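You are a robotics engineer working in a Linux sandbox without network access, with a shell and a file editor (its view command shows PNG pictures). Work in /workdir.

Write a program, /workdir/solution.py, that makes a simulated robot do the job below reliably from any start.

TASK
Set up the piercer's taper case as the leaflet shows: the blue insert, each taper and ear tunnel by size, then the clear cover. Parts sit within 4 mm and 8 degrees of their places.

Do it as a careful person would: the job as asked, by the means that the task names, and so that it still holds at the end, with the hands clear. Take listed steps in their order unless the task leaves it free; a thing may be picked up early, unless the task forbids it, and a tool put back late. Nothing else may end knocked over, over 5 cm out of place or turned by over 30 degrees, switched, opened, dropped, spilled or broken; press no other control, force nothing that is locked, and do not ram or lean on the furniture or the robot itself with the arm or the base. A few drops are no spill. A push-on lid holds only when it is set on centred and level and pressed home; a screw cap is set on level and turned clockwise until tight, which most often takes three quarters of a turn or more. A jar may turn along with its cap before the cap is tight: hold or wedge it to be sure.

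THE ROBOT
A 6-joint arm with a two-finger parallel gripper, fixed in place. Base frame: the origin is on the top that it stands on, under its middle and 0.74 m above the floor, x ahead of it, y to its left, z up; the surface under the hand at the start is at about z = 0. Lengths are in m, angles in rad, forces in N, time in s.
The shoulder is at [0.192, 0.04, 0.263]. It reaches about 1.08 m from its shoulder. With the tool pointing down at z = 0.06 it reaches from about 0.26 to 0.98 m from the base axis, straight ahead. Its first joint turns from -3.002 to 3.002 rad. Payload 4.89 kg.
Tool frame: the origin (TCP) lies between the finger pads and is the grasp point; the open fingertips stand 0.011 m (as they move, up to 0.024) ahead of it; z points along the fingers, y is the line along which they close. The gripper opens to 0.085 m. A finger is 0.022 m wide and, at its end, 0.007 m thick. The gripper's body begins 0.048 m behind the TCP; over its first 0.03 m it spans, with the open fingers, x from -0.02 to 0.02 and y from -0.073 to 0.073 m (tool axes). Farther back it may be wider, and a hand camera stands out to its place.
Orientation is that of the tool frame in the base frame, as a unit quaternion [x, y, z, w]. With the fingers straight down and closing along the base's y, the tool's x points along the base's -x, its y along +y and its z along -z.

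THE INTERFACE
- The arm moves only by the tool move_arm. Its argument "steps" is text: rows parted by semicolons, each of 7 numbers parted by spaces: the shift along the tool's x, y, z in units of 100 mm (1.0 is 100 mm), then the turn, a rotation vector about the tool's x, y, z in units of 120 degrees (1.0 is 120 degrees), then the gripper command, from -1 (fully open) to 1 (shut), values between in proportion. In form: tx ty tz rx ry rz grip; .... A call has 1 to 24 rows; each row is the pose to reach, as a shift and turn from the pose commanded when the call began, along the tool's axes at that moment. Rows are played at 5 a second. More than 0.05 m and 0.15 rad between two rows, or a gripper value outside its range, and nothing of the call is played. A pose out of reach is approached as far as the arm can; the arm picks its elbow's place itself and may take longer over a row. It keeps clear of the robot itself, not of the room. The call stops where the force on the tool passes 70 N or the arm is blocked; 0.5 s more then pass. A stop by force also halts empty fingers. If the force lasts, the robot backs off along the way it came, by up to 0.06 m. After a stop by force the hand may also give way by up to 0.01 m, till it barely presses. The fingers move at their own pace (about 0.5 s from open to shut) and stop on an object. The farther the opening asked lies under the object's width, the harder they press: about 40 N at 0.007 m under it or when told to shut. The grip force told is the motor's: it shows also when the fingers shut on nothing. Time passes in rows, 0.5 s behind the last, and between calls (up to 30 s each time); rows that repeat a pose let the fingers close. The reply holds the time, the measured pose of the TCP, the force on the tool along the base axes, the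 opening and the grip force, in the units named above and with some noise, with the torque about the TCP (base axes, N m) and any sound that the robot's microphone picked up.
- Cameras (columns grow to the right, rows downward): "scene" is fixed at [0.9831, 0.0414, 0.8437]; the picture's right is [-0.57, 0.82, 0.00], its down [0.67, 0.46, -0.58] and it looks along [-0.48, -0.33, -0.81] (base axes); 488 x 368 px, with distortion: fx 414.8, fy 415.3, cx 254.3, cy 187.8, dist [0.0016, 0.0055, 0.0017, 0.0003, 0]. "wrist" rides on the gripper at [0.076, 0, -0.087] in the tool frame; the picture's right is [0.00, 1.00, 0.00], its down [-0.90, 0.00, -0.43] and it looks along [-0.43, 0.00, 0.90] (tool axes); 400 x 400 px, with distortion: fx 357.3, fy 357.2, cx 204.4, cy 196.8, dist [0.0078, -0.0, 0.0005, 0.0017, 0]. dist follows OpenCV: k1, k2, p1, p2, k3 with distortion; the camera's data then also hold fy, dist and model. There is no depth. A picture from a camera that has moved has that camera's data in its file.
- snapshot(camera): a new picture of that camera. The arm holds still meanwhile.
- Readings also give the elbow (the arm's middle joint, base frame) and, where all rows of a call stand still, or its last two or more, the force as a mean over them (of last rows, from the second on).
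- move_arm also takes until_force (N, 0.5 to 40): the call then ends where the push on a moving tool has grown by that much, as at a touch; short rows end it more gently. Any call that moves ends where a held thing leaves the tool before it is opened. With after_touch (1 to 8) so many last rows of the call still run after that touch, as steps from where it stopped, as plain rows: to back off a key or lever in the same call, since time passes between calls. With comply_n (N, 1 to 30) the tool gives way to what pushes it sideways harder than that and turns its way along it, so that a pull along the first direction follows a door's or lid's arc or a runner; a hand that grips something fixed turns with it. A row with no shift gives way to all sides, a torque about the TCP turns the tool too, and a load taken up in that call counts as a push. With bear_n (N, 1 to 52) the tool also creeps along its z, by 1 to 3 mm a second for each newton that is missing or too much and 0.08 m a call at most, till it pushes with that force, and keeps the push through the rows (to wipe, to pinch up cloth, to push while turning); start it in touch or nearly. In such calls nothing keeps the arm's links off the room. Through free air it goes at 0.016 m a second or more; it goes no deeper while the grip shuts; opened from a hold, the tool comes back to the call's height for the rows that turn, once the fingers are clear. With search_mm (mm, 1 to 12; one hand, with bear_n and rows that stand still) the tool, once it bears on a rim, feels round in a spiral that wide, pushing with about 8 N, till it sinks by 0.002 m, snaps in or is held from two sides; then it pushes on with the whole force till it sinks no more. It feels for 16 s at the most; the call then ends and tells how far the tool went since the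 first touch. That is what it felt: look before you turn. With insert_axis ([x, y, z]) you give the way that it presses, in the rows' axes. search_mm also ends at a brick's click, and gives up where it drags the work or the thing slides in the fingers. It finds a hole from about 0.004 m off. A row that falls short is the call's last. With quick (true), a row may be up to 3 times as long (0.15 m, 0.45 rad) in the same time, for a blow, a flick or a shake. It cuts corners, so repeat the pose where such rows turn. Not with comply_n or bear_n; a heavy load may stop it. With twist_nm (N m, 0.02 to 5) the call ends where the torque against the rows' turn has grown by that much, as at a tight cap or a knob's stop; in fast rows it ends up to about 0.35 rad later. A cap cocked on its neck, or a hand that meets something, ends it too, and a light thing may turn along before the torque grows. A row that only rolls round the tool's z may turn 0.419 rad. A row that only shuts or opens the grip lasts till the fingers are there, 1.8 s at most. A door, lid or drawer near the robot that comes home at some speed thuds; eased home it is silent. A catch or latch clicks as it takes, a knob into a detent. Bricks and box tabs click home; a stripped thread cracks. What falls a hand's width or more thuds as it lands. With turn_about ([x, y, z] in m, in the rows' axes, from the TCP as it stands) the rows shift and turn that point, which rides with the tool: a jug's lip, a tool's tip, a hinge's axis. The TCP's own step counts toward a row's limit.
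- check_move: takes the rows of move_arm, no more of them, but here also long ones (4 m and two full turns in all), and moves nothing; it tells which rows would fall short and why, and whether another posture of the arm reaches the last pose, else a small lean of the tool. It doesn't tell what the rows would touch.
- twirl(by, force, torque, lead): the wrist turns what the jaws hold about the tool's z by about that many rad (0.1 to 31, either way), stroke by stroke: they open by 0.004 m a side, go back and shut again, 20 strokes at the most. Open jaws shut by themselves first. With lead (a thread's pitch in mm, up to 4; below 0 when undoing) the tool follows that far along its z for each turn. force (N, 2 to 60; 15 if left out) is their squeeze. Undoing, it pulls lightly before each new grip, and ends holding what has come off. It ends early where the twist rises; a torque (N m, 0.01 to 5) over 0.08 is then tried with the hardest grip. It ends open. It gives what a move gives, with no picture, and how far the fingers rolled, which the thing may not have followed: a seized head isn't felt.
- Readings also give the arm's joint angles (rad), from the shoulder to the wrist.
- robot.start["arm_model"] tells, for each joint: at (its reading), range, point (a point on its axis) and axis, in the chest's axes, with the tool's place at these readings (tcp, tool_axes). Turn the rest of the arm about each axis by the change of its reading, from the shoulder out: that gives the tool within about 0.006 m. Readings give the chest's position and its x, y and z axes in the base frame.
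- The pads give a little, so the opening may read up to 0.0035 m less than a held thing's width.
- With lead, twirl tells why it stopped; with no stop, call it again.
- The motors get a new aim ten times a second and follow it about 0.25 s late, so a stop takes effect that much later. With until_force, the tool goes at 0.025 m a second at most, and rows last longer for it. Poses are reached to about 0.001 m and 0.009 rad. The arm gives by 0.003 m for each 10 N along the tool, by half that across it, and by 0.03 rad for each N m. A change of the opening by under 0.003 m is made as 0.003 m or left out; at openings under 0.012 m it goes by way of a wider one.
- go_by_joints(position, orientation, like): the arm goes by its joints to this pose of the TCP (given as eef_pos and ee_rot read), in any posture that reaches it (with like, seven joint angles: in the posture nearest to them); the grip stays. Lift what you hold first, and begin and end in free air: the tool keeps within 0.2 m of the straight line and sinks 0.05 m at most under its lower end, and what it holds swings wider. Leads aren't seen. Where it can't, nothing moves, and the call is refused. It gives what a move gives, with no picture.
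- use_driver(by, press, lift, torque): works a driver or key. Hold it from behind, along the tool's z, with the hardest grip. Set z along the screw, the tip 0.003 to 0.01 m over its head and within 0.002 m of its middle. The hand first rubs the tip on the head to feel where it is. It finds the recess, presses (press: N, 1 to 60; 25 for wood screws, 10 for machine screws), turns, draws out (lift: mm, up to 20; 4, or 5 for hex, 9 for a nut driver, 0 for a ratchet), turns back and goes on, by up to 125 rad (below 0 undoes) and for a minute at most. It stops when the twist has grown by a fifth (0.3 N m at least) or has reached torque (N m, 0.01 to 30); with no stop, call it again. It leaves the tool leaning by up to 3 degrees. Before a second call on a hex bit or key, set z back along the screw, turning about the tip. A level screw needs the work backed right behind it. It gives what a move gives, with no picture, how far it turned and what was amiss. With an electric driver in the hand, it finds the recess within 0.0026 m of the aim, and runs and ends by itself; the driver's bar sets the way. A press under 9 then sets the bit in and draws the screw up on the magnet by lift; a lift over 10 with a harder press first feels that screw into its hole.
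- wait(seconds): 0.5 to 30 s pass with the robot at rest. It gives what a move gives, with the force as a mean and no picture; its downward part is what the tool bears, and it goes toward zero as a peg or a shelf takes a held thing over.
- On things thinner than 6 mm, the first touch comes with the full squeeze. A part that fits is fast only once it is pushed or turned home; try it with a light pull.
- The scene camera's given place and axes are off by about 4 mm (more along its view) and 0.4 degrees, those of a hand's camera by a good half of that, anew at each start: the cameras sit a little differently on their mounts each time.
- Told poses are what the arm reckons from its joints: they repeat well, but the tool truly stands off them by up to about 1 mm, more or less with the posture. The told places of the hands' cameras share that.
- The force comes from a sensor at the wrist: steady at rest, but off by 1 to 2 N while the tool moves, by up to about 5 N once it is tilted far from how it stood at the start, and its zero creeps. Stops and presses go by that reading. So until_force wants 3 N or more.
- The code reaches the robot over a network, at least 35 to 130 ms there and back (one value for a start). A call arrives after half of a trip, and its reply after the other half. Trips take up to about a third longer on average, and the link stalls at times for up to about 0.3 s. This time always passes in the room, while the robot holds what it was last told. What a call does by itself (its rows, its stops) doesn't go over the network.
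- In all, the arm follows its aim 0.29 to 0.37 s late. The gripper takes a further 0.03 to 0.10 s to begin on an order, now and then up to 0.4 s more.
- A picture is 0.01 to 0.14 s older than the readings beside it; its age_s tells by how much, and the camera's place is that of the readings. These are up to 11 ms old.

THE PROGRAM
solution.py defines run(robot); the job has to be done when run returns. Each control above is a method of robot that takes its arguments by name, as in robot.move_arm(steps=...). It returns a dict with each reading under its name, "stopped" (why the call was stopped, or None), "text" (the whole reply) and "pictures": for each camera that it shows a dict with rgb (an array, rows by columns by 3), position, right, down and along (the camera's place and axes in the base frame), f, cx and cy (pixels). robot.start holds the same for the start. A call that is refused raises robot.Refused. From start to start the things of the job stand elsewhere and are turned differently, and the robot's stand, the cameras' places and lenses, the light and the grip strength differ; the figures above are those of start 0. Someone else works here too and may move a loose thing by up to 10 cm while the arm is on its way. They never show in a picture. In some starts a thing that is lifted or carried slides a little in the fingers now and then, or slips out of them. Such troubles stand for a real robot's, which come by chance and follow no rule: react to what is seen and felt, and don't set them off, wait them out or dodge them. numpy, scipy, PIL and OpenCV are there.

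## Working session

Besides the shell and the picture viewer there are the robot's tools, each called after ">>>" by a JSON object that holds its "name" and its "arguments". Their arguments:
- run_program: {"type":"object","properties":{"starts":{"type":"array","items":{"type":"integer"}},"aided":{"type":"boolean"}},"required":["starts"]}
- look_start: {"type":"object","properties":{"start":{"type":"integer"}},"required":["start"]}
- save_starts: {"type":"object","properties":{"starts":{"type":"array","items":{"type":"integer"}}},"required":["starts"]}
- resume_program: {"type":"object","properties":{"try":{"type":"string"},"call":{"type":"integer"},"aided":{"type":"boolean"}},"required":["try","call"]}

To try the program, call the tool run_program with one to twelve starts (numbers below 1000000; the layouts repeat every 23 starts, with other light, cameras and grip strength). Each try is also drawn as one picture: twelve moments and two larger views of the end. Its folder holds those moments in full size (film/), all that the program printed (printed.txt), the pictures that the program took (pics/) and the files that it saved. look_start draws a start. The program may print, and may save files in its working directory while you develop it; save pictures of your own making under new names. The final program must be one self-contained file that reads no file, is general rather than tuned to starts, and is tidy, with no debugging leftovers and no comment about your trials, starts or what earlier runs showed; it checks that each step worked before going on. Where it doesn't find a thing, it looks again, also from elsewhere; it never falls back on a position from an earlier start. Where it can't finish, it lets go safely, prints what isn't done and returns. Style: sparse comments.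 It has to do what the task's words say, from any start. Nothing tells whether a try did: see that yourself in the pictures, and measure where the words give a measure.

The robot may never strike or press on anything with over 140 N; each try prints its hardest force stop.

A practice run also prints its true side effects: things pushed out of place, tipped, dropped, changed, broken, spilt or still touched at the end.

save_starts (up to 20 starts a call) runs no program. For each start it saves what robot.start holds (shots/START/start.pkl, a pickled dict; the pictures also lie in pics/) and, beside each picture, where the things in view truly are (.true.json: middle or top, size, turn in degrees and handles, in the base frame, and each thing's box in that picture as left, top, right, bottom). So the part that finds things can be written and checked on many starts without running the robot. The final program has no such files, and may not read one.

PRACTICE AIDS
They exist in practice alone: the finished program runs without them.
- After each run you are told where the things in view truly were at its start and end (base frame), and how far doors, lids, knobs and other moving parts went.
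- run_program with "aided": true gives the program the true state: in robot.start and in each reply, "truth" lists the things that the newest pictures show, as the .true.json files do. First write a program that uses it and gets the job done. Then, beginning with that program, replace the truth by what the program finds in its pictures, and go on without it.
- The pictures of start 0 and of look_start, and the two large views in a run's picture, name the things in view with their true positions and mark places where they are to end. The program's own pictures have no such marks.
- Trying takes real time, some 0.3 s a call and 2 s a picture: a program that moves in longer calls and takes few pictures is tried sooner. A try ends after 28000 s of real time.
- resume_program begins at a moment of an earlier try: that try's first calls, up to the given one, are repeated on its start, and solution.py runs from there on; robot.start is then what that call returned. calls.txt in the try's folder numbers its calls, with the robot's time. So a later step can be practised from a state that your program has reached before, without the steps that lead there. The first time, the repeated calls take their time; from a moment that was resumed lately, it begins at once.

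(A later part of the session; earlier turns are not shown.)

```bash
cd /workdir && awk -F'[][]' '$2>=395 && $2<=440' runs/028_start93/log.txt | cut -c1-200; grep -h "hold slid" runs/02[038]_*/log.txt runs/031*/log.txt | awk '{ if ($4>1.5 || $4<-1.5) print }' | cut -c1-200
```

```text
[397]  search 14 mm taper q 0.27 (748.8,-149.4,43.4) tilt 0 err [  1.8  -1.4 -11.6] true tilt 0 cpu=90
[403]   settle 14 mm taper q 0.34 (747.4,-148.8,47.4) tilt 1 err [ 0.4 -0.8 -7.6] true tilt 0
[403]  located 14 mm taper (747.4,-148.8,47.4) tilt 1 err [ 0.4 -0.8 -7.6] true tilt 0
[405]  track cover True q 0.70 (332.2,-328.5,58.0) yaw 166.1 tilt 0.0 err [-0.8 -0.5  0. ] true yaw 166.0 tilt 0
[405]  pick 14 mm taper t=744.7 cpu=90
[405]   chose (747.4,-148.6,51.4) yaw -180 lean 0 gap 40.9
[408]   track 14 mm taper True q 0.46 (743.9,-148.8,47.4) tilt 1 err [-3.1 -0.8 -7.6] true tilt 0
[411]   opening 0.0 -> 15.7 36.0
[411]  place 14 mm taper t=756.8 cpu=91
[411]   chose (594.9,-88.0,45.1) yaw -72 lean 0 gap 14.4
[411]   way (2, 'level 80')
[415]   hold slid -2.5 [ 0.5  0.  38.6] lean 0.0 w 15.7 (595.3,-87.2,120.0) tilt 0 err [ 1.3 -4.2 -5. ] true tilt 1
[415]   track insert True q 0.75 (588.0,-66.5,11.5) yaw 108.3 tilt 0.0 err [ 0.  -0.5 -0.5] true yaw 108.0 tilt 0
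[417]   hold slid -2.5 [ 0.5  0.  38.6] lean 0.0 w 15.7 (595.2,-87.7,91.1) tilt 0 err [ 1.2 -3.7 -4.9] true tilt 1
[417]   track insert True q 0.72 (588.3,-66.7,11.5) yaw 108.3 tilt 0.0 err [ 0.3 -0.7 -0.5] true yaw 108.0 tilt 0
[419]   feel 4 off [-0.4 -0.1 10.7] mrad [ 2.8  1.3 -5.2] F [-1.5, -0.9, 1.1] T [0.1, -0.19, 0.02]
[421]   hold slid -2.5 [ 0.5 -0.  38.6] lean 0.0 w 15.7 (595.1,-87.5,91.4) tilt 0 err [ 1.1 -3.5 -4.6] true tilt 0
[421]   track insert True q 0.72 (588.1,-66.5,11.5) yaw 108.3 tilt 0.0 err [ 0.1 -0.5 -0.5] true yaw 108.0 tilt 0
[423]   feel 4 off [ 0.2 -0.1 11. ] mrad [-3.5 -4.   2.1] F [-0.7, -0.8, 1.2] T [0.12, -0.14, 0.02]
[425]   hold slid -2.5 [ 0.6 -0.  38.6] lean 0.0 w 15.7 (594.9,-87.5,91.2) tilt 0 err [ 0.9 -3.5 -4.8] true tilt 0
[425]   track insert True q 0.72 (587.9,-66.6,11.5) yaw 108.3 tilt 0.0 err [-0.1 -0.6 -0.5] true yaw 108.0 tilt 0
[427]   feel 4 off [ 0.2 -0.2 10.6] mrad [-3.5 -4.  -5.2] F [-0.8, -1.0, 0.7] T [0.06, -0.14, 0.03]
[429]   hold slid -2.5 [ 0.5 -0.  38.6] lean 0.0 w 15.7 (594.8,-87.3,92.1) tilt 0 err [ 0.8 -3.3 -4.9] true tilt 0
[429]   track insert True q 0.72 (588.1,-66.7,11.5) yaw 108.3 tilt 0.0 err [ 0.1 -0.7 -0.5] true yaw 108.0 tilt 0
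[431]   feel 4 off [-0.3  0.2 10.7] mrad [-8.8  2.3  3.2] F [0.1, -0.9, 0.9] T [0.1, -0.01, 0.04]
[433]   hold slid -2.5 [ 0.5 -0.  38.6] lean 0.0 w 15.7 (595.4,-87.6,91.3) tilt 0 err [ 1.4 -3.6 -4.7] true tilt 0
[433]   track insert True q 0.72 (588.2,-66.6,11.5) yaw 108.3 tilt 0.0 err [ 0.2 -0.6 -0.5] true yaw 108.0 tilt 0
[435]   feel 4 off [-0.3 -0.5 10.7] mrad [ 3.2 -1.5  2. ] F [-0.6, -0.3, 1.2] T [0.02, -0.07, 0.03]
[437]   hold slid -2.5 [ 0.5  0.  38.6] lean 0.0 w 15.7 (594.9,-87.5,91.7) tilt 1 err [ 0.9 -3.5 -4.3] true tilt 1
[437]   track insert True q 0.72 (588.2,-66.5,11.5) yaw 108.3 tilt 0.0 err [ 0.2 -0.5 -0.5] true yaw 108.0 tilt 0
[439]   feel 4 off [ 0.1  0.2 10.8] mrad [ 3.2 -1.5 -5.2] F [0.1, -0.6, 1.7] T [0.06, 0.0, 0.0]
[124]   hold slid -2.0 [-2.5 -0.  39.8] lean -5.1 w 13.7 (746.8,-221.3,118.0) tilt 0 err [-0.2 -0.3  2. ] true tilt 0
[126]   hold slid -2.0 [-2.5  0.  39.8] lean -5.1 w 13.7 (747.0,-220.0,90.1) tilt 0 err [-0.   0.   1.1] true tilt 0
[438]   hold slid -2.0 [-0.2  0.  23. ] lean -0.2 w 14.7 (661.3,-190.8,58.3) tilt 0 err [-0.7  0.2  0.3] true tilt 0
[56]   hold slid 6.0 [-0.6 -0.  35.6] lean -0.0 w 38.0 (565.9,-225.8,57.0) yaw 174.6 tilt 0.3 err [ 0.9  0.2 -1. ] true yaw 174.0 tilt 2
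[58]   hold slid 6.0 [-0.6 -0.  35.6] lean -0.0 w 38.0 (566.0,-226.0,51.2) yaw 174.0 tilt 0.3 err [ 1.  -0.  -0.8] true yaw 174.0 tilt 2
[124]   hold slid -2.0 [-2.2 -0.  40.6] lean -5.0 w 13.4 (746.3,-220.4,118.0) tilt 0 err [-0.7 -0.4  2. ] true tilt 0
[126]   hold slid -2.5 [-2.2  0.  40.1] lean -5.0 w 13.4 (746.5,-220.1,90.4) tilt 0 err [-0.5 -0.1  2.4] true tilt 0
[96]   hold slid 2.0 [ 3.3 -0.  44.9] lean 5.2 w 11.5 (627.2,-152.6,112.7) tilt 0 err [ 0.2  0.4 -0.3] true tilt 0
[98]   hold slid 2.0 [ 3.2 -0.  44.9] lean 5.2 w 11.5 (627.8,-153.7,88.5) tilt 0 err [ 0.8  1.3 -0.5] true tilt 0
[526]   hold slid 3.0 [  0.2   0.  128.3] lean -0.0 w 15.8 (706.2,-108.1,159.8) yaw -136.5 tilt 0.2 err [1.2 1.9 0.8] true yaw -137.0 tilt 0
[528]   hold slid 3.0 [  0.2  -0.  128.3] lean -0.0 w 15.8 (705.9,-108.3,107.0) yaw -136.5 tilt 0.3 err [0.9 1.7 0. ] true yaw -137.0 tilt 0
[411]   hold slid -2.0 [ 0.2  0.  39. ] lean 0.2 w 21.2 (649.2,-68.2,124.2) tilt 0 err [ 0.2 -1.2  1.2] true tilt 0
[413]   hold slid -2.5 [ 0.2  0.  38.5] lean 0.2 w 21.2 (649.0,-68.2,95.9) tilt 0 err [ 1.  -1.2  1.9] true tilt 0
[222]   hold slid -2.0 [-2.2  0.  40.4] lean -4.7 w 19.5 (673.1,-97.5,146.6) tilt 0 err [ 0.1 -0.5  1.6] true tilt 0
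[275]   hold slid -2.5 [ 0.  -0.  38.5] lean -0.2 w 21.6 (732.6,-194.9,96.6) tilt 0 err [-0.4  0.1  2.6] true tilt 0
[279]   hold slid -2.5 [ 0.  -0.  38.5] lean -0.2 w 21.6 (730.1,-191.6,95.6) tilt 0 err [-0.9  0.4  2.6] true tilt 1
[195]   hold slid -2.0 [-2.8 -0.  40. ] lean -5.0 w 17.5 (631.2,-110.4,120.7) tilt 0 err [ 0.2 -0.4  1.7] true tilt 1
[197]   hold slid -2.0 [-2.8 -0.  40. ] lean -5.0 w 17.5 (630.4,-111.0,92.9) tilt 0 err [ 0.4 -1.   0.9] true tilt 1
[287]   hold slid -2.0 [-0.6 -0.  39.5] lean -0.1 w 21.7 (712.0,-215.9,97.5) tilt 0 err [ 0.  -0.9  1.5] true tilt 0
[161]   hold slid -2.0 [ 0.5 -0.  39.9] lean 0.1 w 15.6 (516.1,-112.1,144.1) tilt 0 err [-0.9  0.9  2.1] true tilt 0
[163]   hold slid -2.0 [ 0.5 -0.  39.9] lean 0.1 w 15.6 (515.3,-111.9,91.5) tilt 0 err [-0.7  0.1  1.5] true tilt 0
[252]   hold slid -2.0 [-0.   0.  38.9] lean 0.2 w 21.5 (530.4,-219.3,148.8) tilt 0 err [0.4 0.7 1.8] true tilt 0
[254]   hold slid -2.0 [-0.  -0.  38.9] lean 0.2 w 21.5 (530.4,-219.2,95.7) tilt 0 err [-0.6  0.8  1.7] true tilt 0
[191]   hold slid -2.0 [ 2.8  0.  40.6] lean 5.1 w 17.7 (596.7,-253.4,93.9) tilt 0 err [0.7 0.6 0.9] true tilt 0
[252]   hold slid 2.5 [-0.2 -0.  44. ] lean 0.3 w 21.3 (523.9,-255.2,119.3) tilt 0 err [ 0.9 -0.2  0.3] true tilt 0
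[254]   hold slid 2.0 [-0.2  0.  43.5] lean 0.3 w 21.3 (524.6,-254.4,96.3) tilt 0 err [1.6 0.6 0.3] true tilt 0
[190]   hold slid -2.0 [-1.9 -0.  40.7] lean -4.9 w 15.6 (614.8,-207.0,144.0) tilt 0 err [-0.2  0.   2. ] true tilt 0
[192]   hold slid -2.0 [-1.9 -0.  40.7] lean -4.9 w 15.6 (612.8,-207.0,92.1) tilt 0 err [-0.2  0.   1.1] true tilt 0
[223]   hold slid -3.5 [-2.2  0.  39.5] lean -5.0 w 17.5 (631.2,-176.3,122.2) tilt 0 err [0.2 0.7 3.2] true tilt 0
[225]   hold slid -3.0 [-2.3 -0.  40. ] lean -5.0 w 17.5 (629.5,-175.0,92.2) tilt 0 err [0.5 1.  2.2] true tilt 0
[229]   hold slid -3.5 [-2.2 -0.  39.5] lean -5.0 w 17.5 (630.3,-175.6,93.9) tilt 0 err [0.3 0.4 2.9] true tilt 0
[233]   hold slid -3.0 [-2.3  0.  40. ] lean -5.0 w 17.5 (629.3,-175.3,92.7) tilt 0 err [0.3 0.7 2.7] true tilt 0
[237]   hold slid -3.5 [-2.2  0.  39.5] lean -5.0 w 17.5 (629.4,-176.6,93.2) tilt 0 err [0.4 0.4 3.2] true tilt 0
[321]   hold slid -2.0 [ 0.5 -0.  39.9] lean -0.0 w 21.1 (664.2,-112.2,123.5) tilt 0 err [ 0.2 -0.2  1.5] true tilt 0
[323]   hold slid -2.0 [ 0.5  0.  39.9] lean -0.0 w 21.1 (663.8,-111.4,95.5) tilt 0 err [-0.2 -0.4  1.5] true tilt 0
[250]   hold slid -2.5 [ 0.3 -0.  38.8] lean 0.2 w 21.7 (693.2,-148.8,96.2) tilt 0 err [ 0.2 -0.8  2.2] true tilt 0
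[123]   hold slid -2.0 [ 0.6  0.  39.9] lean 0.2 w 13.6 (621.3,-233.1,117.8) tilt 0 err [ 0.3 -0.1  1.8] true tilt 0
[415]   hold slid -2.5 [ 0.5  0.  38.6] lean 0.0 w 15.7 (595.3,-87.2,120.0) tilt 0 err [ 1.3 -4.2 -5. ] true tilt 1
[417]   hold slid -2.5 [ 0.5  0.  38.6] lean 0.0 w 15.7 (595.2,-87.7,91.1) tilt 0 err [ 1.2 -3.7 -4.9] true tilt 1
[421]   hold slid -2.5 [ 0.5 -0.  38.6] lean 0.0 w 15.7 (595.1,-87.5,91.4) tilt 0 err [ 1.1 -3.5 -4.6] true tilt 0
[425]   hold slid -2.5 [ 0.6 -0.  38.6] lean 0.0 w 15.7 (594.9,-87.5,91.2) tilt 0 err [ 0.9 -3.5 -4.8] true tilt 0
[429]   hold slid -2.5 [ 0.5 -0.  38.6] lean 0.0 w 15.7 (594.8,-87.3,92.1) tilt 0 err [ 0.8 -3.3 -4.9] true tilt 0
[433]   hold slid -2.5 [ 0.5 -0.  38.6] lean 0.0 w 15.7 (595.4,-87.6,91.3) tilt 0 err [ 1.4 -3.6 -4.7] true tilt 0
[437]   hold slid -2.5 [ 0.5  0.  38.6] lean 0.0 w 15.7 (594.9,-87.5,91.7) tilt 1 err [ 0.9 -3.5 -4.3] true tilt 1
[441]   hold slid -2.5 [ 0.6  0.  38.6] lean 0.0 w 15.7 (594.7,-87.3,91.4) tilt 0 err [ 0.7 -3.3 -4.6] true tilt 1
[299]   hold slid -3.0 [-2.3 -0.  39.5] lean -4.9 w 19.6 (674.1,-97.4,148.1) tilt 0 err [1.1 0.6 3.1] true tilt 0
[301]   hold slid -2.0 [-2.4 -0.  40.5] lean -4.9 w 19.6 (674.4,-98.5,92.8) tilt 0 err [0.4 0.5 1.8] true tilt 0
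[158]   hold slid -2.0 [ 0.2  0.  39.2] lean -0.1 w 15.7 (549.0,-70.6,119.5) tilt 0 err [0.  0.4 2.5] true tilt 0
[223]   hold slid -2.0 [ 0.9 -0.  39.8] lean -0.0 w 19.6 (528.5,-139.0,122.1) tilt 0 err [0.5 0.  1.1] true tilt 0
[225]   hold slid -2.0 [ 0.9 -0.  39.8] lean -0.0 w 19.6 (529.1,-137.9,94.2) tilt 0 err [0.1 0.1 1.2] true tilt 0
```

>>> {"name": "run_program", "arguments": {"starts": [139,140,141,142,143,144,145,146,147,148,149,150], "aided": true}}

```text
start 139: the program ran to its end; ended at 1543 s after 800 calls; force stops 0; side effects: none; picture: runs/036_start139/film.png
truly, at the start (base frame, m): taper case middle [0.609, -0.06, 0.007], turned 108.0 degrees; taper insert middle [0.621, -0.286, 0.008], turned -169.0 degrees; taper middle [0.812, -0.14, 0.041], turned -179.0 degrees; ear tunnel middle [0.341, -0.169, 0.014], turned -160.0 degrees; taper middle [0.758, -0.199, 0.042], turned -179.0 degrees; ear tunnel middle [0.419, -0.096, 0.007], turned 103.0 degrees; taper middle [0.869, -0.196, 0.044], turned -179.0 degrees; ear tunnel middle [0.282, -0.166, 0.014], turned 156.0 degrees; taper middle [0.868, -0.138, 0.045], turned -179.0 degrees; ear tunnel middle [0.313, -0.227, 0.009], turned -168.0 degrees; taper middle [0.814, -0.198, 0.047], turned -179.0 degrees; ear tunnel middle [0.422, -0.175, 0.011], turned -67.0 degrees; taper middle [0.742, -0.052, 0.042], turned -178.0 degrees; ear tunnel middle [0.417, 0.065, 0.008], turned 105.0 degrees; case cover middle [0.332, -0.328, 0.058], turned 166.0 degrees; drip board middle [0.332, -0.144, 0.003], turned -160.0 degrees
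truly, at the end (base frame, m): taper case middle [0.608, -0.057, 0.007], turned 108.0 degrees; taper insert middle [0.588, -0.065, 0.012], turned 108.0 degrees; taper middle [0.616, -0.148, 0.039], turned -115.0 degrees; ear tunnel middle [0.659, -0.134, 0.012], turned -160.0 degrees; taper middle [0.606, -0.117, 0.04], turned -85.0 degrees; ear tunnel middle [0.649, -0.103, 0.012], turned -143.0 degrees; taper middle [0.596, -0.085, 0.042], turned -115.0 degrees; ear tunnel middle [0.638, -0.071, 0.012], turned -116.0 degrees; taper middle [0.585, -0.051, 0.043], turned 96.0 degrees; ear tunnel middle [0.627, -0.038, 0.012], turned -62.0 degrees; taper middle [0.573, -0.018, 0.045], turned -85.0 degrees; ear tunnel middle [0.616, -0.004, 0.012], turned -11.0 degrees; taper middle [0.562, 0.018, 0.046], turned 95.0 degrees; ear tunnel middle [0.605, 0.031, 0.012], turned 159.0 degrees; case cover middle [0.609, -0.056, 0.062], turned 108.0 degrees; drying rack middle [0.813, -0.169, 0.009], turned -179.0 degrees
Trying again, as something is in the way.
Trying again, as the 20 mm ear tunnel was not gripped.
Trying again, as there is no room for the fingers at the 20 mm ear tunnel.
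The case is set up.

start 140: the program ran to its end; ended at 923 s after 491 calls; force stops 0; side effects: none; picture: runs/036_start140/film.png
truly, at the start (base frame, m): taper case middle [0.692, -0.198, 0.007], turned -180.0 degrees; taper insert middle [0.721, -0.336, 0.008], turned 177.0 degrees; taper middle [0.935, -0.232, 0.041], turned -144.0 degrees; ear tunnel middle [0.439, -0.244, 0.014], turned 179.0 degrees; taper middle [0.925, -0.312, 0.042], turned -144.0 degrees; ear tunnel middle [0.494, -0.191, 0.014], turned 179.0 degrees; taper middle [1.015, -0.245, 0.044], turned -144.0 degrees; ear tunnel middle [0.435, -0.035, 0.008], turned 42.0 degrees; taper middle [0.98, -0.199, 0.045], turned -144.0 degrees; ear tunnel middle [0.378, -0.216, 0.014], turned -53.0 degrees; taper middle [0.97, -0.279, 0.047], turned -144.0 degrees; ear tunnel middle [0.493, -0.245, 0.014], turned 179.0 degrees; taper middle [0.896, -0.02, 0.042], turned -28.0 degrees; ear tunnel middle [0.575, -0.016, 0.008], turned 169.0 degrees; case cover middle [0.383, -0.376, 0.058], turned 160.0 degrees
truly, at the end (base frame, m): taper case middle [0.688, -0.199, 0.007], turned -180.0 degrees; taper insert middle [0.689, -0.221, 0.012], turned -180.0 degrees; taper middle [0.777, -0.221, 0.039], turned -54.0 degrees; ear tunnel middle [0.776, -0.174, 0.012], turned 179.0 degrees; taper middle [0.745, -0.221, 0.04], turned 8.0 degrees; ear tunnel middle [0.744, -0.175, 0.012], turned 129.0 degrees; taper middle [0.711, -0.221, 0.042], turned 97.0 degrees; ear tunnel middle [0.71, -0.175, 0.012], turned 68.0 degrees; taper middle [0.675, -0.221, 0.043], turned -158.0 degrees; ear tunnel middle [0.675, -0.175, 0.012], turned -31.0 degrees; taper middle [0.64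, -0.221, 0.045], turned -128.0 degrees; ear tunnel middle [0.638, -0.175, 0.012], turned -156.0 degrees; taper middle [0.603, -0.221, 0.046], turned -118.0 degrees; ear tunnel middle [0.602, -0.176, 0.012], turned -156.0 degrees; case cover middle [0.687, -0.199, 0.062], turned -180.0 degrees; drying rack middle [0.952, -0.255, 0.009], turned -144.0 degrees
The case is set up.

start 141: the program ran to its end; ended at 1100 s after 536 calls; force stops 0; side effects: none; picture: runs/036_start141/film.png
truly, at the start (base frame, m): taper case middle [0.705, -0.11, 0.007], turned 43.0 degrees; taper insert middle [0.723, -0.286, 0.008], turned -4.0 degrees; taper middle [0.96, -0.187, 0.041], turned 165.0 degrees; ear tunnel middle [0.409, -0.244, 0.014], turned 101.0 degrees; taper middle [0.891, -0.229, 0.042], turned 165.0 degrees; ear tunnel middle [0.529, -0.124, 0.008], turned 74.0 degrees; taper middle [0.999, -0.258, 0.044], turned 165.0 degrees; ear tunnel middle [0.463, 0.027, 0.008], turned -24.0 degrees; taper middle [1.014, -0.202, 0.045], turned 165.0 degrees; ear tunnel middle [0.322, -0.226, 0.008], turned -177.0 degrees; taper middle [0.945, -0.244, 0.047], turned 165.0 degrees; ear tunnel middle [0.498, -0.231, 0.014], turned -83.0 degrees; taper middle [0.896, -0.096, 0.042], turned -83.0 degrees; ear tunnel middle [0.419, -0.177, 0.014], turned 136.0 degrees; case cover middle [0.425, -0.39, 0.058], turned 162.0 degrees; drip board middle [0.428, -0.218, 0.003], turned -177.0 degrees
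truly, at the end (base frame, m): taper case middle [0.704, -0.111, 0.007], turned 43.0 degrees; taper insert middle [0.69, -0.095, 0.012], turned 43.0 degrees; taper middle [0.626, -0.155, 0.039], turned 179.0 degrees; ear tunnel middle [0.657, -0.188, 0.012], turned -82.0 degrees; taper middle [0.649, -0.133, 0.04], turned -92.0 degrees; ear tunnel middle [0.681, -0.166, 0.012], turned 17.0 degrees; taper middle [0.674, -0.109, 0.042], turned 29.0 degrees; ear tunnel middle [0.705, -0.143, 0.012], turned -96.0 degrees; taper middle [0.699, -0.085, 0.043], turned 74.0 degrees; ear tunnel middle [0.73, -0.12, 0.012], turned 126.0 degrees; taper middle [0.725, -0.061, 0.045], turned 73.0 degrees; ear tunnel middle [0.757, -0.095, 0.012], turned -124.0 degrees; taper middle [0.753, -0.036, 0.046], turned -40.0 degrees; ear tunnel middle [0.784, -0.069, 0.012], turned 160.0 degrees; case cover middle [0.704, -0.111, 0.062], turned -137.0 degrees; drying rack middle [0.952, -0.216, 0.009], turned 165.0 degrees
The case is set up.

start 142: the program ran to its end; ended at 977 s after 495 calls; force stops 0; side effects: none; picture: runs/036_start142/film.png
truly, at the start (base frame, m): taper case middle [0.695, -0.147, 0.007], turned 91.0 degrees; taper insert middle [0.717, -0.351, 0.008], turned -24.0 degrees; taper middle [0.936, -0.112, 0.041], turned -156.0 degrees; ear tunnel middle [0.446, -0.303, 0.008], turned -1.0 degrees; taper middle [0.908, -0.188, 0.042], turned -156.0 degrees; ear tunnel middle [0.517, -0.188, 0.014], turned 81.0 degrees; taper middle [1.011, -0.142, 0.044], turned -156.0 degrees; ear tunnel middle [0.416, -0.096, 0.014], turned 112.0 degrees; taper middle [0.987, -0.089, 0.045], turned -156.0 degrees; ear tunnel middle [0.351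, -0.292, 0.008], turned 68.0 degrees; taper middle [0.959, -0.165, 0.047], turned -156.0 degrees; ear tunnel middle [0.517, -0.312, 0.008], turned -42.0 degrees; taper middle [0.885, -0.135, 0.048], turned -156.0 degrees; ear tunnel middle [0.467, -0.128, 0.014], turned -18.0 degrees; case cover middle [0.426, -0.406, 0.058], turned 0.0 degrees; drip board middle [0.443, -0.159, 0.003], turned 152.0 degrees
truly, at the end (base frame, m): taper case middle [0.695, -0.147, 0.007], turned 91.0 degrees; taper insert middle [0.673, -0.148, 0.012], turned 91.0 degrees; taper middle [0.674, -0.235, 0.039], turned 129.0 degrees; ear tunnel middle [0.72, -0.234, 0.012], turned -106.0 degrees; taper middle [0.674, -0.204, 0.04], turned -124.0 degrees; ear tunnel middle [0.719, -0.202, 0.012], turned 106.0 degrees; taper middle [0.673, -0.17, 0.042], turned 85.0 degrees; ear tunnel middle [0.719, -0.168, 0.012], turned 112.0 degrees; taper middle [0.672, -0.134, 0.043], turned 173.0 degrees; ear tunnel middle [0.719, -0.134, 0.012], turned 33.0 degrees; taper middle [0.673, -0.099, 0.045], turned -65.0 degrees; ear tunnel middle [0.718, -0.097, 0.012], turned -90.0 degrees; taper middle [0.672, -0.062, 0.046], turned -65.0 degrees; ear tunnel middle [0.717, -0.06, 0.012], turned 17.0 degrees; case cover middle [0.695, -0.148, 0.062], turned -89.0 degrees; leaflet middle [0.797, -0.534, 0.133], turned -178.0 degrees
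The case is set up.

start 143: the program ran to its end; ended at 1035 s after 536 calls; force stops 0; side effects: none; picture: runs/036_start143/film.png
truly, at the start (base frame, m): taper case middle [0.604, -0.132, 0.007], turned 139.0 degrees; taper insert middle [0.603, -0.327, 0.008], turned 178.0 degrees; taper middle [0.851, -0.229, 0.041], turned -172.0 degrees; ear tunnel middle [0.311, -0.252, 0.014], turned 28.0 degrees; taper middle [0.803, -0.294, 0.042], turned -172.0 degrees; ear tunnel middle [0.441, -0.134, 0.008], turned 66.0 degrees; taper middle [0.914, -0.279, 0.044], turned -172.0 degrees; ear tunnel middle [0.309, -0.049, 0.008], turned -150.0 degrees; taper middle [0.906, -0.222, 0.045], turned -172.0 degrees; ear tunnel middle [0.235, -0.254, 0.009], turned -97.0 degrees; taper middle [0.858, -0.287, 0.047], turned -172.0 degrees; ear tunnel middle [0.422, -0.248, 0.011], turned -98.0 degrees; taper middle [0.824, -0.084, 0.042], turned 50.0 degrees; ear tunnel middle [0.365, -0.135, 0.008], turned 180.0 degrees; case cover middle [0.326, -0.379, 0.058], turned 11.0 degrees; drip board middle [0.334, -0.224, 0.003], turned 179.0 degrees
truly, at the end (base frame, m): taper case middle [0.603, -0.132, 0.007], turned 139.0 degrees; taper insert middle [0.59, -0.149, 0.012], turned 140.0 degrees; taper middle [0.657, -0.206, 0.039], turned 103.0 degrees; ear tunnel middle [0.686, -0.171, 0.012], turned -148.0 degrees; taper middle [0.633, -0.185, 0.04], turned 103.0 degrees; ear tunnel middle [0.662, -0.151, 0.012], turned 71.0 degrees; taper middle [0.606, -0.163, 0.042], turned 103.0 degrees; ear tunnel middle [0.636, -0.128, 0.012], turned -125.0 degrees; taper middle [0.58, -0.14, 0.043], turned 104.0 degrees; ear tunnel middle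 [0.609, -0.105, 0.012], turned 43.0 degrees; taper middle [0.552, -0.117, 0.045], turned 102.0 degrees; ear tunnel middle [0.581, -0.082, 0.012], turned 107.0 degrees; taper middle [0.524, -0.093, 0.046], turned 145.0 degrees; ear tunnel middle [0.554, -0.058, 0.012], turned -140.0 degrees; case cover middle [0.604, -0.133, 0.062], turned -40.0 degrees; drying rack middle [0.854, -0.258, 0.009], turned -172.0 degrees
The case is set up.

start 144: the program ran to its end; ended at 1065 s after 530 calls; force stops 0; side effects: none; picture: runs/036_start144/film.png
truly, at the start (base frame, m): taper case middle [0.6, -0.157, 0.007], turned 180.0 degrees; taper insert middle [0.613, -0.279, 0.008], turned -164.0 degrees; taper middle [0.887, -0.202, 0.041], turned 163.0 degrees; ear tunnel middle [0.334, -0.169, 0.014], turned 121.0 degrees; taper middle [0.816, -0.241, 0.042], turned 163.0 degrees; ear tunnel middle [0.509, -0.032, 0.008], turned -129.0 degrees; taper middle [0.923, -0.274, 0.044], turned 163.0 degrees; ear tunnel middle [0.193, -0.171, 0.008], turned 60.0 degrees; taper middle [0.94, -0.219, 0.045], turned 163.0 degrees; ear tunnel middle [0.299, -0.184, 0.014], turned -142.0 degrees; taper middle [0.869, -0.257, 0.047], turned 163.0 degrees; ear tunnel middle [0.409, -0.191, 0.012], turned -4.0 degrees; taper middle [0.771, 0.019, 0.042], turned -79.0 degrees; ear tunnel middle [0.374, -0.103, 0.014], turned -62.0 degrees; case cover middle [0.278, -0.35, 0.058], turned -5.0 degrees; twine reel middle [0.24, -0.51, 0.03], turned 130.0 degrees
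truly, at the end (base frame, m): taper case middle [0.597, -0.158, 0.007], turned 180.0 degrees; taper insert middle [0.597, -0.18, 0.012], turned 180.0 degrees; taper middle [0.686, -0.18, 0.039], turned 42.0 degrees; ear tunnel middle [0.686, -0.135, 0.012], turned -179.0 degrees; taper middle [0.654, -0.18, 0.04], turned 42.0 degrees; ear tunnel middle [0.653, -0.134, 0.012], turned -128.0 degrees; taper middle [0.619, -0.18, 0.042], turned -138.0 degrees; ear tunnel middle [0.62, -0.134, 0.012], turned -145.0 degrees; taper middle [0.584, -0.179, 0.043], turned 101.0 degrees; ear tunnel middle [0.584, -0.134, 0.012], turned -163.0 degrees; taper middle [0.548, -0.18, 0.045], turned 73.0 degrees; ear tunnel middle [0.549, -0.134, 0.012], turned 148.0 degrees; taper middle [0.511, -0.18, 0.046], turned -169.0 degrees; ear tunnel middle [0.511, -0.133, 0.012], turned -49.0 degrees; case cover middle [0.596, -0.158, 0.062], turned 0.0 degrees; drying rack middle [0.878, -0.23, 0.009], turned 163.0 degrees
Trying again, as something is in the way.
The case is set up.

start 145: the program ran to its end; ended at 1042 s after 555 calls; force stops 0; side effects: none; picture: runs/036_start145/film.png
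truly, at the start (base frame, m): taper case middle [0.659, -0.144, 0.007], turned -49.0 degrees; taper insert middle [0.667, -0.345, 0.008], turned 2.0 degrees; taper middle [0.915, -0.226, 0.041], turned -173.0 degrees; ear tunnel middle [0.385, -0.217, 0.014], turned 179.0 degrees; taper middle [0.867, -0.291, 0.042], turned -173.0 degrees; ear tunnel middle [0.525, -0.311, 0.008], turned 129.0 degrees; taper middle [0.978, -0.277, 0.044], turned -173.0 degrees; ear tunnel middle [0.375, -0.08, 0.008], turned 87.0 degrees; taper middle [0.971, -0.219, 0.045], turned -173.0 degrees; ear tunnel middle [0.343, -0.225, 0.014], turned 66.0 degrees; taper middle [0.922, -0.284, 0.047], turned -173.0 degrees; ear tunnel middle [0.425, -0.25, 0.012], turned 36.0 degrees; taper middle [0.881, -0.123, 0.042], turned -75.0 degrees; ear tunnel middle [0.397, -0.128, 0.011], turned 34.0 degrees; case cover middle [0.359, -0.372, 0.058], turned -165.0 degrees
truly, at the end (base frame, m): taper case middle [0.66, -0.144, 0.007], turned -49.0 degrees; taper insert middle [0.678, -0.13, 0.012], turned -49.0 degrees; taper middle [0.62, -0.064, 0.039], turned -87.0 degrees; ear tunnel middle [0.584, -0.094, 0.012], turned 175.0 degrees; taper middle [0.641, -0.088, 0.04], turned -87.0 degrees; ear tunnel middle [0.605, -0.118, 0.012], turned 100.0 degrees; taper middle [0.663, -0.114, 0.042], turned 108.0 degrees; ear tunnel middle [0.627, -0.144, 0.012], turned 52.0 degrees; taper middle [0.686, -0.141, 0.043], turned 18.0 degrees; ear tunnel middle [0.65, -0.17, 0.012], turned 38.0 degrees; taper middle [0.709, -0.167, 0.045], turned -85.0 degrees; ear tunnel middle [0.674, -0.198, 0.012], turned 144.0 degrees; taper middle [0.733, -0.195, 0.046], turned -170.0 degrees; ear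 tunnel middle [0.698, -0.225, 0.012], turned 170.0 degrees; case cover middle [0.661, -0.145, 0.062], turned 131.0 degrees; drying rack middle [0.919, -0.255, 0.009], turned -173.0 degrees
The case is set up.

start 146: the program ran to its end; ended at 1194 s after 593 calls; force stops 0; side effects: none; picture: runs/036_start146/film.png
truly, at the start (base frame, m): taper case middle [0.664, -0.157, 0.007], turned 85.0 degrees; taper insert middle [0.7, -0.325, 0.008], turned -180.0 degrees; taper middle [0.962, -0.177, 0.041], turned 170.0 degrees; ear tunnel middle [0.46, -0.228, 0.014], turned -180.0 degrees; taper middle [0.897, -0.225, 0.042], turned 170.0 degrees; ear tunnel middle [0.536, -0.084, 0.008], turned 117.0 degrees; taper middle [1.007, -0.244, 0.044], turned 170.0 degrees; ear tunnel middle [0.363, -0.209, 0.008], turned 97.0 degrees; taper middle [1.017, -0.187, 0.045], turned 170.0 degrees; ear tunnel middle [0.348, -0.16, 0.008], turned -119.0 degrees; taper middle [0.952, -0.235, 0.047], turned 170.0 degrees; ear tunnel middle [0.514, -0.228, 0.014], turned -180.0 degrees; taper middle [0.813, -0.135, 0.042], turned -102.0 degrees; ear tunnel middle [0.487, -0.025, 0.008], turned -84.0 degrees; case cover middle [0.439, -0.393, 0.058], turned 157.0 degrees; drip board middle [0.46, -0.201, 0.003], turned -180.0 degrees
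truly, at the end (base frame, m): taper case middle [0.663, -0.156, 0.007], turned 85.0 degrees; taper insert middle [0.642, -0.154, 0.012], turned 85.0 degrees; taper middle [0.634, -0.242, 0.039], turned -135.0 degrees; ear tunnel middle [0.679, -0.246, 0.012], turned -5.0 degrees; taper middle [0.636, -0.21, 0.04], turned -105.0 degrees; ear tunnel middle [0.682, -0.214, 0.012], turned 123.0 degrees; taper middle [0.64, -0.176, 0.042], turned -89.0 degrees; ear tunnel middle [0.685, -0.18, 0.012], turned -16.0 degrees; taper middle [0.642, -0.141, 0.043], turned 75.0 degrees; ear tunnel middle [0.688, -0.145, 0.012], turned -99.0 degrees; taper middle [0.646, -0.106, 0.045], turned 75.0 degrees; ear tunnel middle [0.691, -0.109, 0.012], turned 150.0 degrees; taper middle [0.649, -0.068, 0.046], turned -16.0 degrees; ear tunnel middle [0.695, -0.072, 0.012], turned -54.0 degrees; case cover middle [0.663, -0.157, 0.062], turned -95.0 degrees; drip board middle [0.46, -0.201, 0.003], turned -180.0 degrees
Trying again, as the load slipped.
Trying again, as the load slipped.
The case is set up.

start 147: the program ran to its end; ended at 1059 s after 535 calls; force stops 0; side effects: none; picture: runs/036_start147/film.png
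truly, at the start (base frame, m): taper case middle [0.643, -0.197, 0.007], turned 62.0 degrees; taper insert middle [0.657, -0.39, 0.008], turned -173.0 degrees; taper middle [0.889, -0.219, 0.041], turned 160.0 degrees; ear tunnel middle [0.389, -0.227, 0.014], turned 178.0 degrees; taper middle [0.816, -0.253, 0.042], turned 160.0 degrees; ear tunnel middle [0.522, -0.01, 0.008], turned -101.0 degrees; taper middle [0.921, -0.293, 0.044], turned 160.0 degrees; ear tunnel middle [0.344, -0.166, 0.014], turned -172.0 degrees; taper middle [0.942, -0.238, 0.045], turned 160.0 degrees; ear tunnel middle [0.335, -0.225, 0.014], turned 178.0 degrees; taper middle [0.869, -0.273, 0.047], turned 160.0 degrees; ear tunnel middle [0.469, -0.211, 0.014], turned 172.0 degrees; taper middle [0.886, -0.105, 0.011], turned 163.0 degrees; ear tunnel middle [0.472, -0.015, 0.008], turned 83.0 degrees; case cover middle [0.366, -0.362, 0.058], turned 168.0 degrees; drip board middle [0.39, -0.2, 0.003], turned 178.0 degrees
truly, at the end (base frame, m): taper case middle [0.642, -0.198, 0.007], turned 62.0 degrees; taper insert middle [0.623, -0.188, 0.012], turned 62.0 degrees; taper middle [0.583, -0.266, 0.039], turned 27.0 degrees; ear tunnel middle [0.622, -0.287, 0.012], turned -16.0 degrees; taper middle [0.597, -0.237, 0.04], turned -124.0 degrees; ear tunnel middle [0.637, -0.259, 0.012], turned -104.0 degrees; taper middle [0.613, -0.208, 0.042], turned -153.0 degrees; ear tunnel middle [0.653, -0.229, 0.012], turned 159.0 degrees; taper middle [0.63, -0.177, 0.043], turned 57.0 degrees; ear tunnel middle [0.669, -0.198, 0.012], turned -173.0 degrees; taper middle [0.646, -0.144, 0.045], turned -123.0 degrees; ear tunnel middle [0.686, -0.166, 0.012], turned -160.0 degrees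; taper middle [0.663, -0.112, 0.046], turned -39.0 degrees; ear tunnel middle [0.704, -0.133, 0.012], turned 90.0 degrees; case cover middle [0.642, -0.199, 0.062], turned -118.0 degrees; leaflet middle [0.722, -0.538, 0.133], turned -180.0 degrees
The case is set up.

start 148: the program ran to its end; ended at 918 s after 494 calls; force stops 0; side effects: none; picture: runs/036_start148/film.png
truly, at the start (base frame, m): taper case middle [0.637, -0.08, 0.007], turned -65.0 degrees; taper insert middle [0.568, -0.263, 0.008], turned 2.0 degrees; taper middle [0.871, -0.171, 0.041], turned 171.0 degrees; taper middle [0.806, -0.219, 0.042], turned 171.0 degrees; ear tunnel middle [0.46, -0.011, 0.008], turned 144.0 degrees; taper middle [0.917, -0.237, 0.044], turned 171.0 degrees; ear tunnel middle [0.332, -0.054, 0.008], turned 117.0 degrees; taper middle [0.926, -0.179, 0.045], turned 171.0 degrees; taper middle [0.862, -0.228, 0.047], turned 171.0 degrees; ear tunnel middle [0.414, -0.178, 0.014], turned 180.0 degrees; taper middle [0.841, -0.08, 0.042], turned 30.0 degrees; ear tunnel middle [0.391, -0.056, 0.008], turned -178.0 degrees; case cover middle [0.293, -0.284, 0.058], turned -174.0 degrees; drip board middle [0.36, -0.151, 0.003], turned 180.0 degrees; drying rack middle [0.866, -0.199, 0.009], turned 171.0 degrees
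truly, at the end (base frame, m): taper case middle [0.638, -0.08, 0.007], turned -65.0 degrees; taper insert middle [0.658, -0.071, 0.012], turned -65.0 degrees; taper middle [0.621, 0.009, 0.039], turned -104.0 degrees; ear tunnel middle [0.579, -0.011, 0.012], turned 88.0 degrees; taper middle [0.635, -0.02, 0.04], turned -104.0 degrees; ear tunnel middle [0.592, -0.039, 0.012], turned 106.0 degrees; taper middle [0.649, -0.051, 0.042], turned -102.0 degrees; ear tunnel middle [0.607, -0.07, 0.012], turned 72.0 degrees; taper middle [0.664, -0.083, 0.043], turned -103.0 degrees; ear tunnel middle [0.622, -0.102, 0.012], turned -79.0 degrees; taper middle [0.679, -0.115, 0.045], turned 76.0 degrees; ear tunnel middle [0.637, -0.135, 0.012], turned 150.0 degrees; taper middle [0.694, -0.148, 0.046], turned 116.0 degrees; ear tunnel middle [0.653, -0.169, 0.012], turned -149.0 degrees; case cover middle [0.639, -0.081, 0.062], turned 115.0 degrees; drying rack middle [0.866, -0.199, 0.009], turned 171.0 degrees
The case is set up.

start 149: the program ran to its end; ended at 927 s after 498 calls; force stops 0; side effects: none; picture: runs/036_start149/film.png
truly, at the start (base frame, m): taper case middle [0.604, -0.104, 0.007], turned -75.0 degrees; taper insert middle [0.665, -0.357, 0.008], turned -163.0 degrees; taper middle [0.907, -0.219, 0.041], turned -154.0 degrees; ear tunnel middle [0.41, -0.228, 0.014], turned 180.0 degrees; taper middle [0.882, -0.295, 0.042], turned -154.0 degrees; ear tunnel middle [0.464, -0.174, 0.014], turned 180.0 degrees; taper middle [0.983, -0.247, 0.044], turned -154.0 degrees; ear tunnel middle [0.318, -0.059, 0.008], turned 77.0 degrees; taper middle [0.958, -0.195, 0.045], turned -154.0 degrees; ear tunnel middle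 [0.298, -0.185, 0.008], turned 36.0 degrees; taper middle [0.933, -0.271, 0.047], turned -154.0 degrees; ear tunnel middle [0.464, -0.228, 0.014], turned 180.0 degrees; taper middle [0.76, -0.207, 0.042], turned 82.0 degrees; ear tunnel middle [0.392, -0.107, 0.008], turned -122.0 degrees; case cover middle [0.369, -0.336, 0.058], turned -174.0 degrees
truly, at the end (base frame, m): taper case middle [0.605, -0.104, 0.007], turned -75.0 degrees; taper insert middle [0.627, -0.099, 0.012], turned -75.0 degrees; taper middle [0.604, -0.014, 0.039], turned 146.0 degrees; ear tunnel middle [0.559, -0.025, 0.012], turned 90.0 degrees; taper middle [0.611, -0.044, 0.04], turned -64.0 degrees; ear tunnel middle [0.567, -0.056, 0.012], turned 151.0 degrees; taper middle [0.62, -0.078, 0.042], turned 26.0 degrees; ear tunnel middle [0.576, -0.089, 0.012], turned 55.0 degrees; taper middle [0.63, -0.111, 0.043], turned -64.0 degrees; ear tunnel middle [0.585, -0.123, 0.012], turned 83.0 degrees; taper middle [0.639, -0.146, 0.045], turned -65.0 degrees; ear tunnel middle [0.594, -0.158, 0.012], turned 110.0 degrees; taper middle [0.649, -0.183, 0.046], turned 172.0 degrees; ear tunnel middle [0.605, -0.193, 0.012], turned -87.0 degrees; case cover middle [0.605, -0.106, 0.062], turned 106.0 degrees; drip board middle [0.41, -0.201, 0.003], turned 180.0 degrees
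The case is set up.

start 150: the program ran to its end; ended at 999 s after 504 calls; force stops 0; side effects: none; picture: runs/036_start150/film.png
truly, at the start (base frame, m): taper case middle [0.521, -0.085, 0.007], turned -106.0 degrees; taper insert middle [0.501, -0.294, 0.008], turned -171.0 degrees; taper middle [0.76, -0.251, 0.041], turned -170.0 degrees; ear tunnel middle [0.27, -0.262, 0.014], turned -19.0 degrees; taper middle [0.715, -0.317, 0.042], turned -170.0 degrees; ear tunnel middle [0.398, -0.041, 0.008], turned -96.0 degrees; taper middle [0.825, -0.298, 0.044], turned -170.0 degrees; ear tunnel middle [0.125, -0.276, 0.008], turned -7.0 degrees; taper middle [0.815, -0.241, 0.045], turned -170.0 degrees; ear tunnel middle [0.236, -0.284, 0.014], turned -164.0 degrees; taper middle [0.77, -0.308, 0.047], turned -170.0 degrees; ear tunnel middle [0.34, -0.253, 0.014], turned -164.0 degrees; taper middle [0.678, -0.058, 0.042], turned -126.0 degrees; ear tunnel middle [0.273, -0.069, 0.008], turned 176.0 degrees; case cover middle [0.294, -0.452, 0.058], turned -88.0 degrees; drip board middle [0.28, -0.242, 0.003], turned -164.0 degrees
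truly, at the end (base frame, m): taper case middle [0.522, -0.083, 0.007], turned -106.0 degrees; taper insert middle [0.544, -0.09, 0.012], turned -106.0 degrees; taper middle [0.568, -0.005, 0.039], turned -67.0 degrees; ear tunnel middle [0.523, 0.008, 0.012], turned -36.0 degrees; taper middle [0.559, -0.036, 0.04], turned -96.0 degrees; ear tunnel middle [0.514, -0.023, 0.012], turned -143.0 degrees; taper middle [0.549, -0.069, 0.042], turned 40.0 degrees; ear tunnel middle [0.505, -0.056, 0.012], turned 21.0 degrees; taper middle [0.541, -0.102, 0.043], turned -97.0 degrees; ear tunnel middle [0.496, -0.089, 0.012], turned -159.0 degrees; taper middle [0.53, -0.136, 0.045], turned -82.0 degrees; ear tunnel middle [0.485, -0.124, 0.012], turned -144.0 degrees; taper middle [0.519, -0.173, 0.046], turned -38.0 degrees; ear tunnel middle [0.475, -0.159, 0.012], turned 14.0 degrees; case cover middle [0.522, -0.082, 0.062], turned -106.0 degrees; drip board middle [0.28, -0.242, 0.003], turned -164.0 degrees
The case is set up.
```

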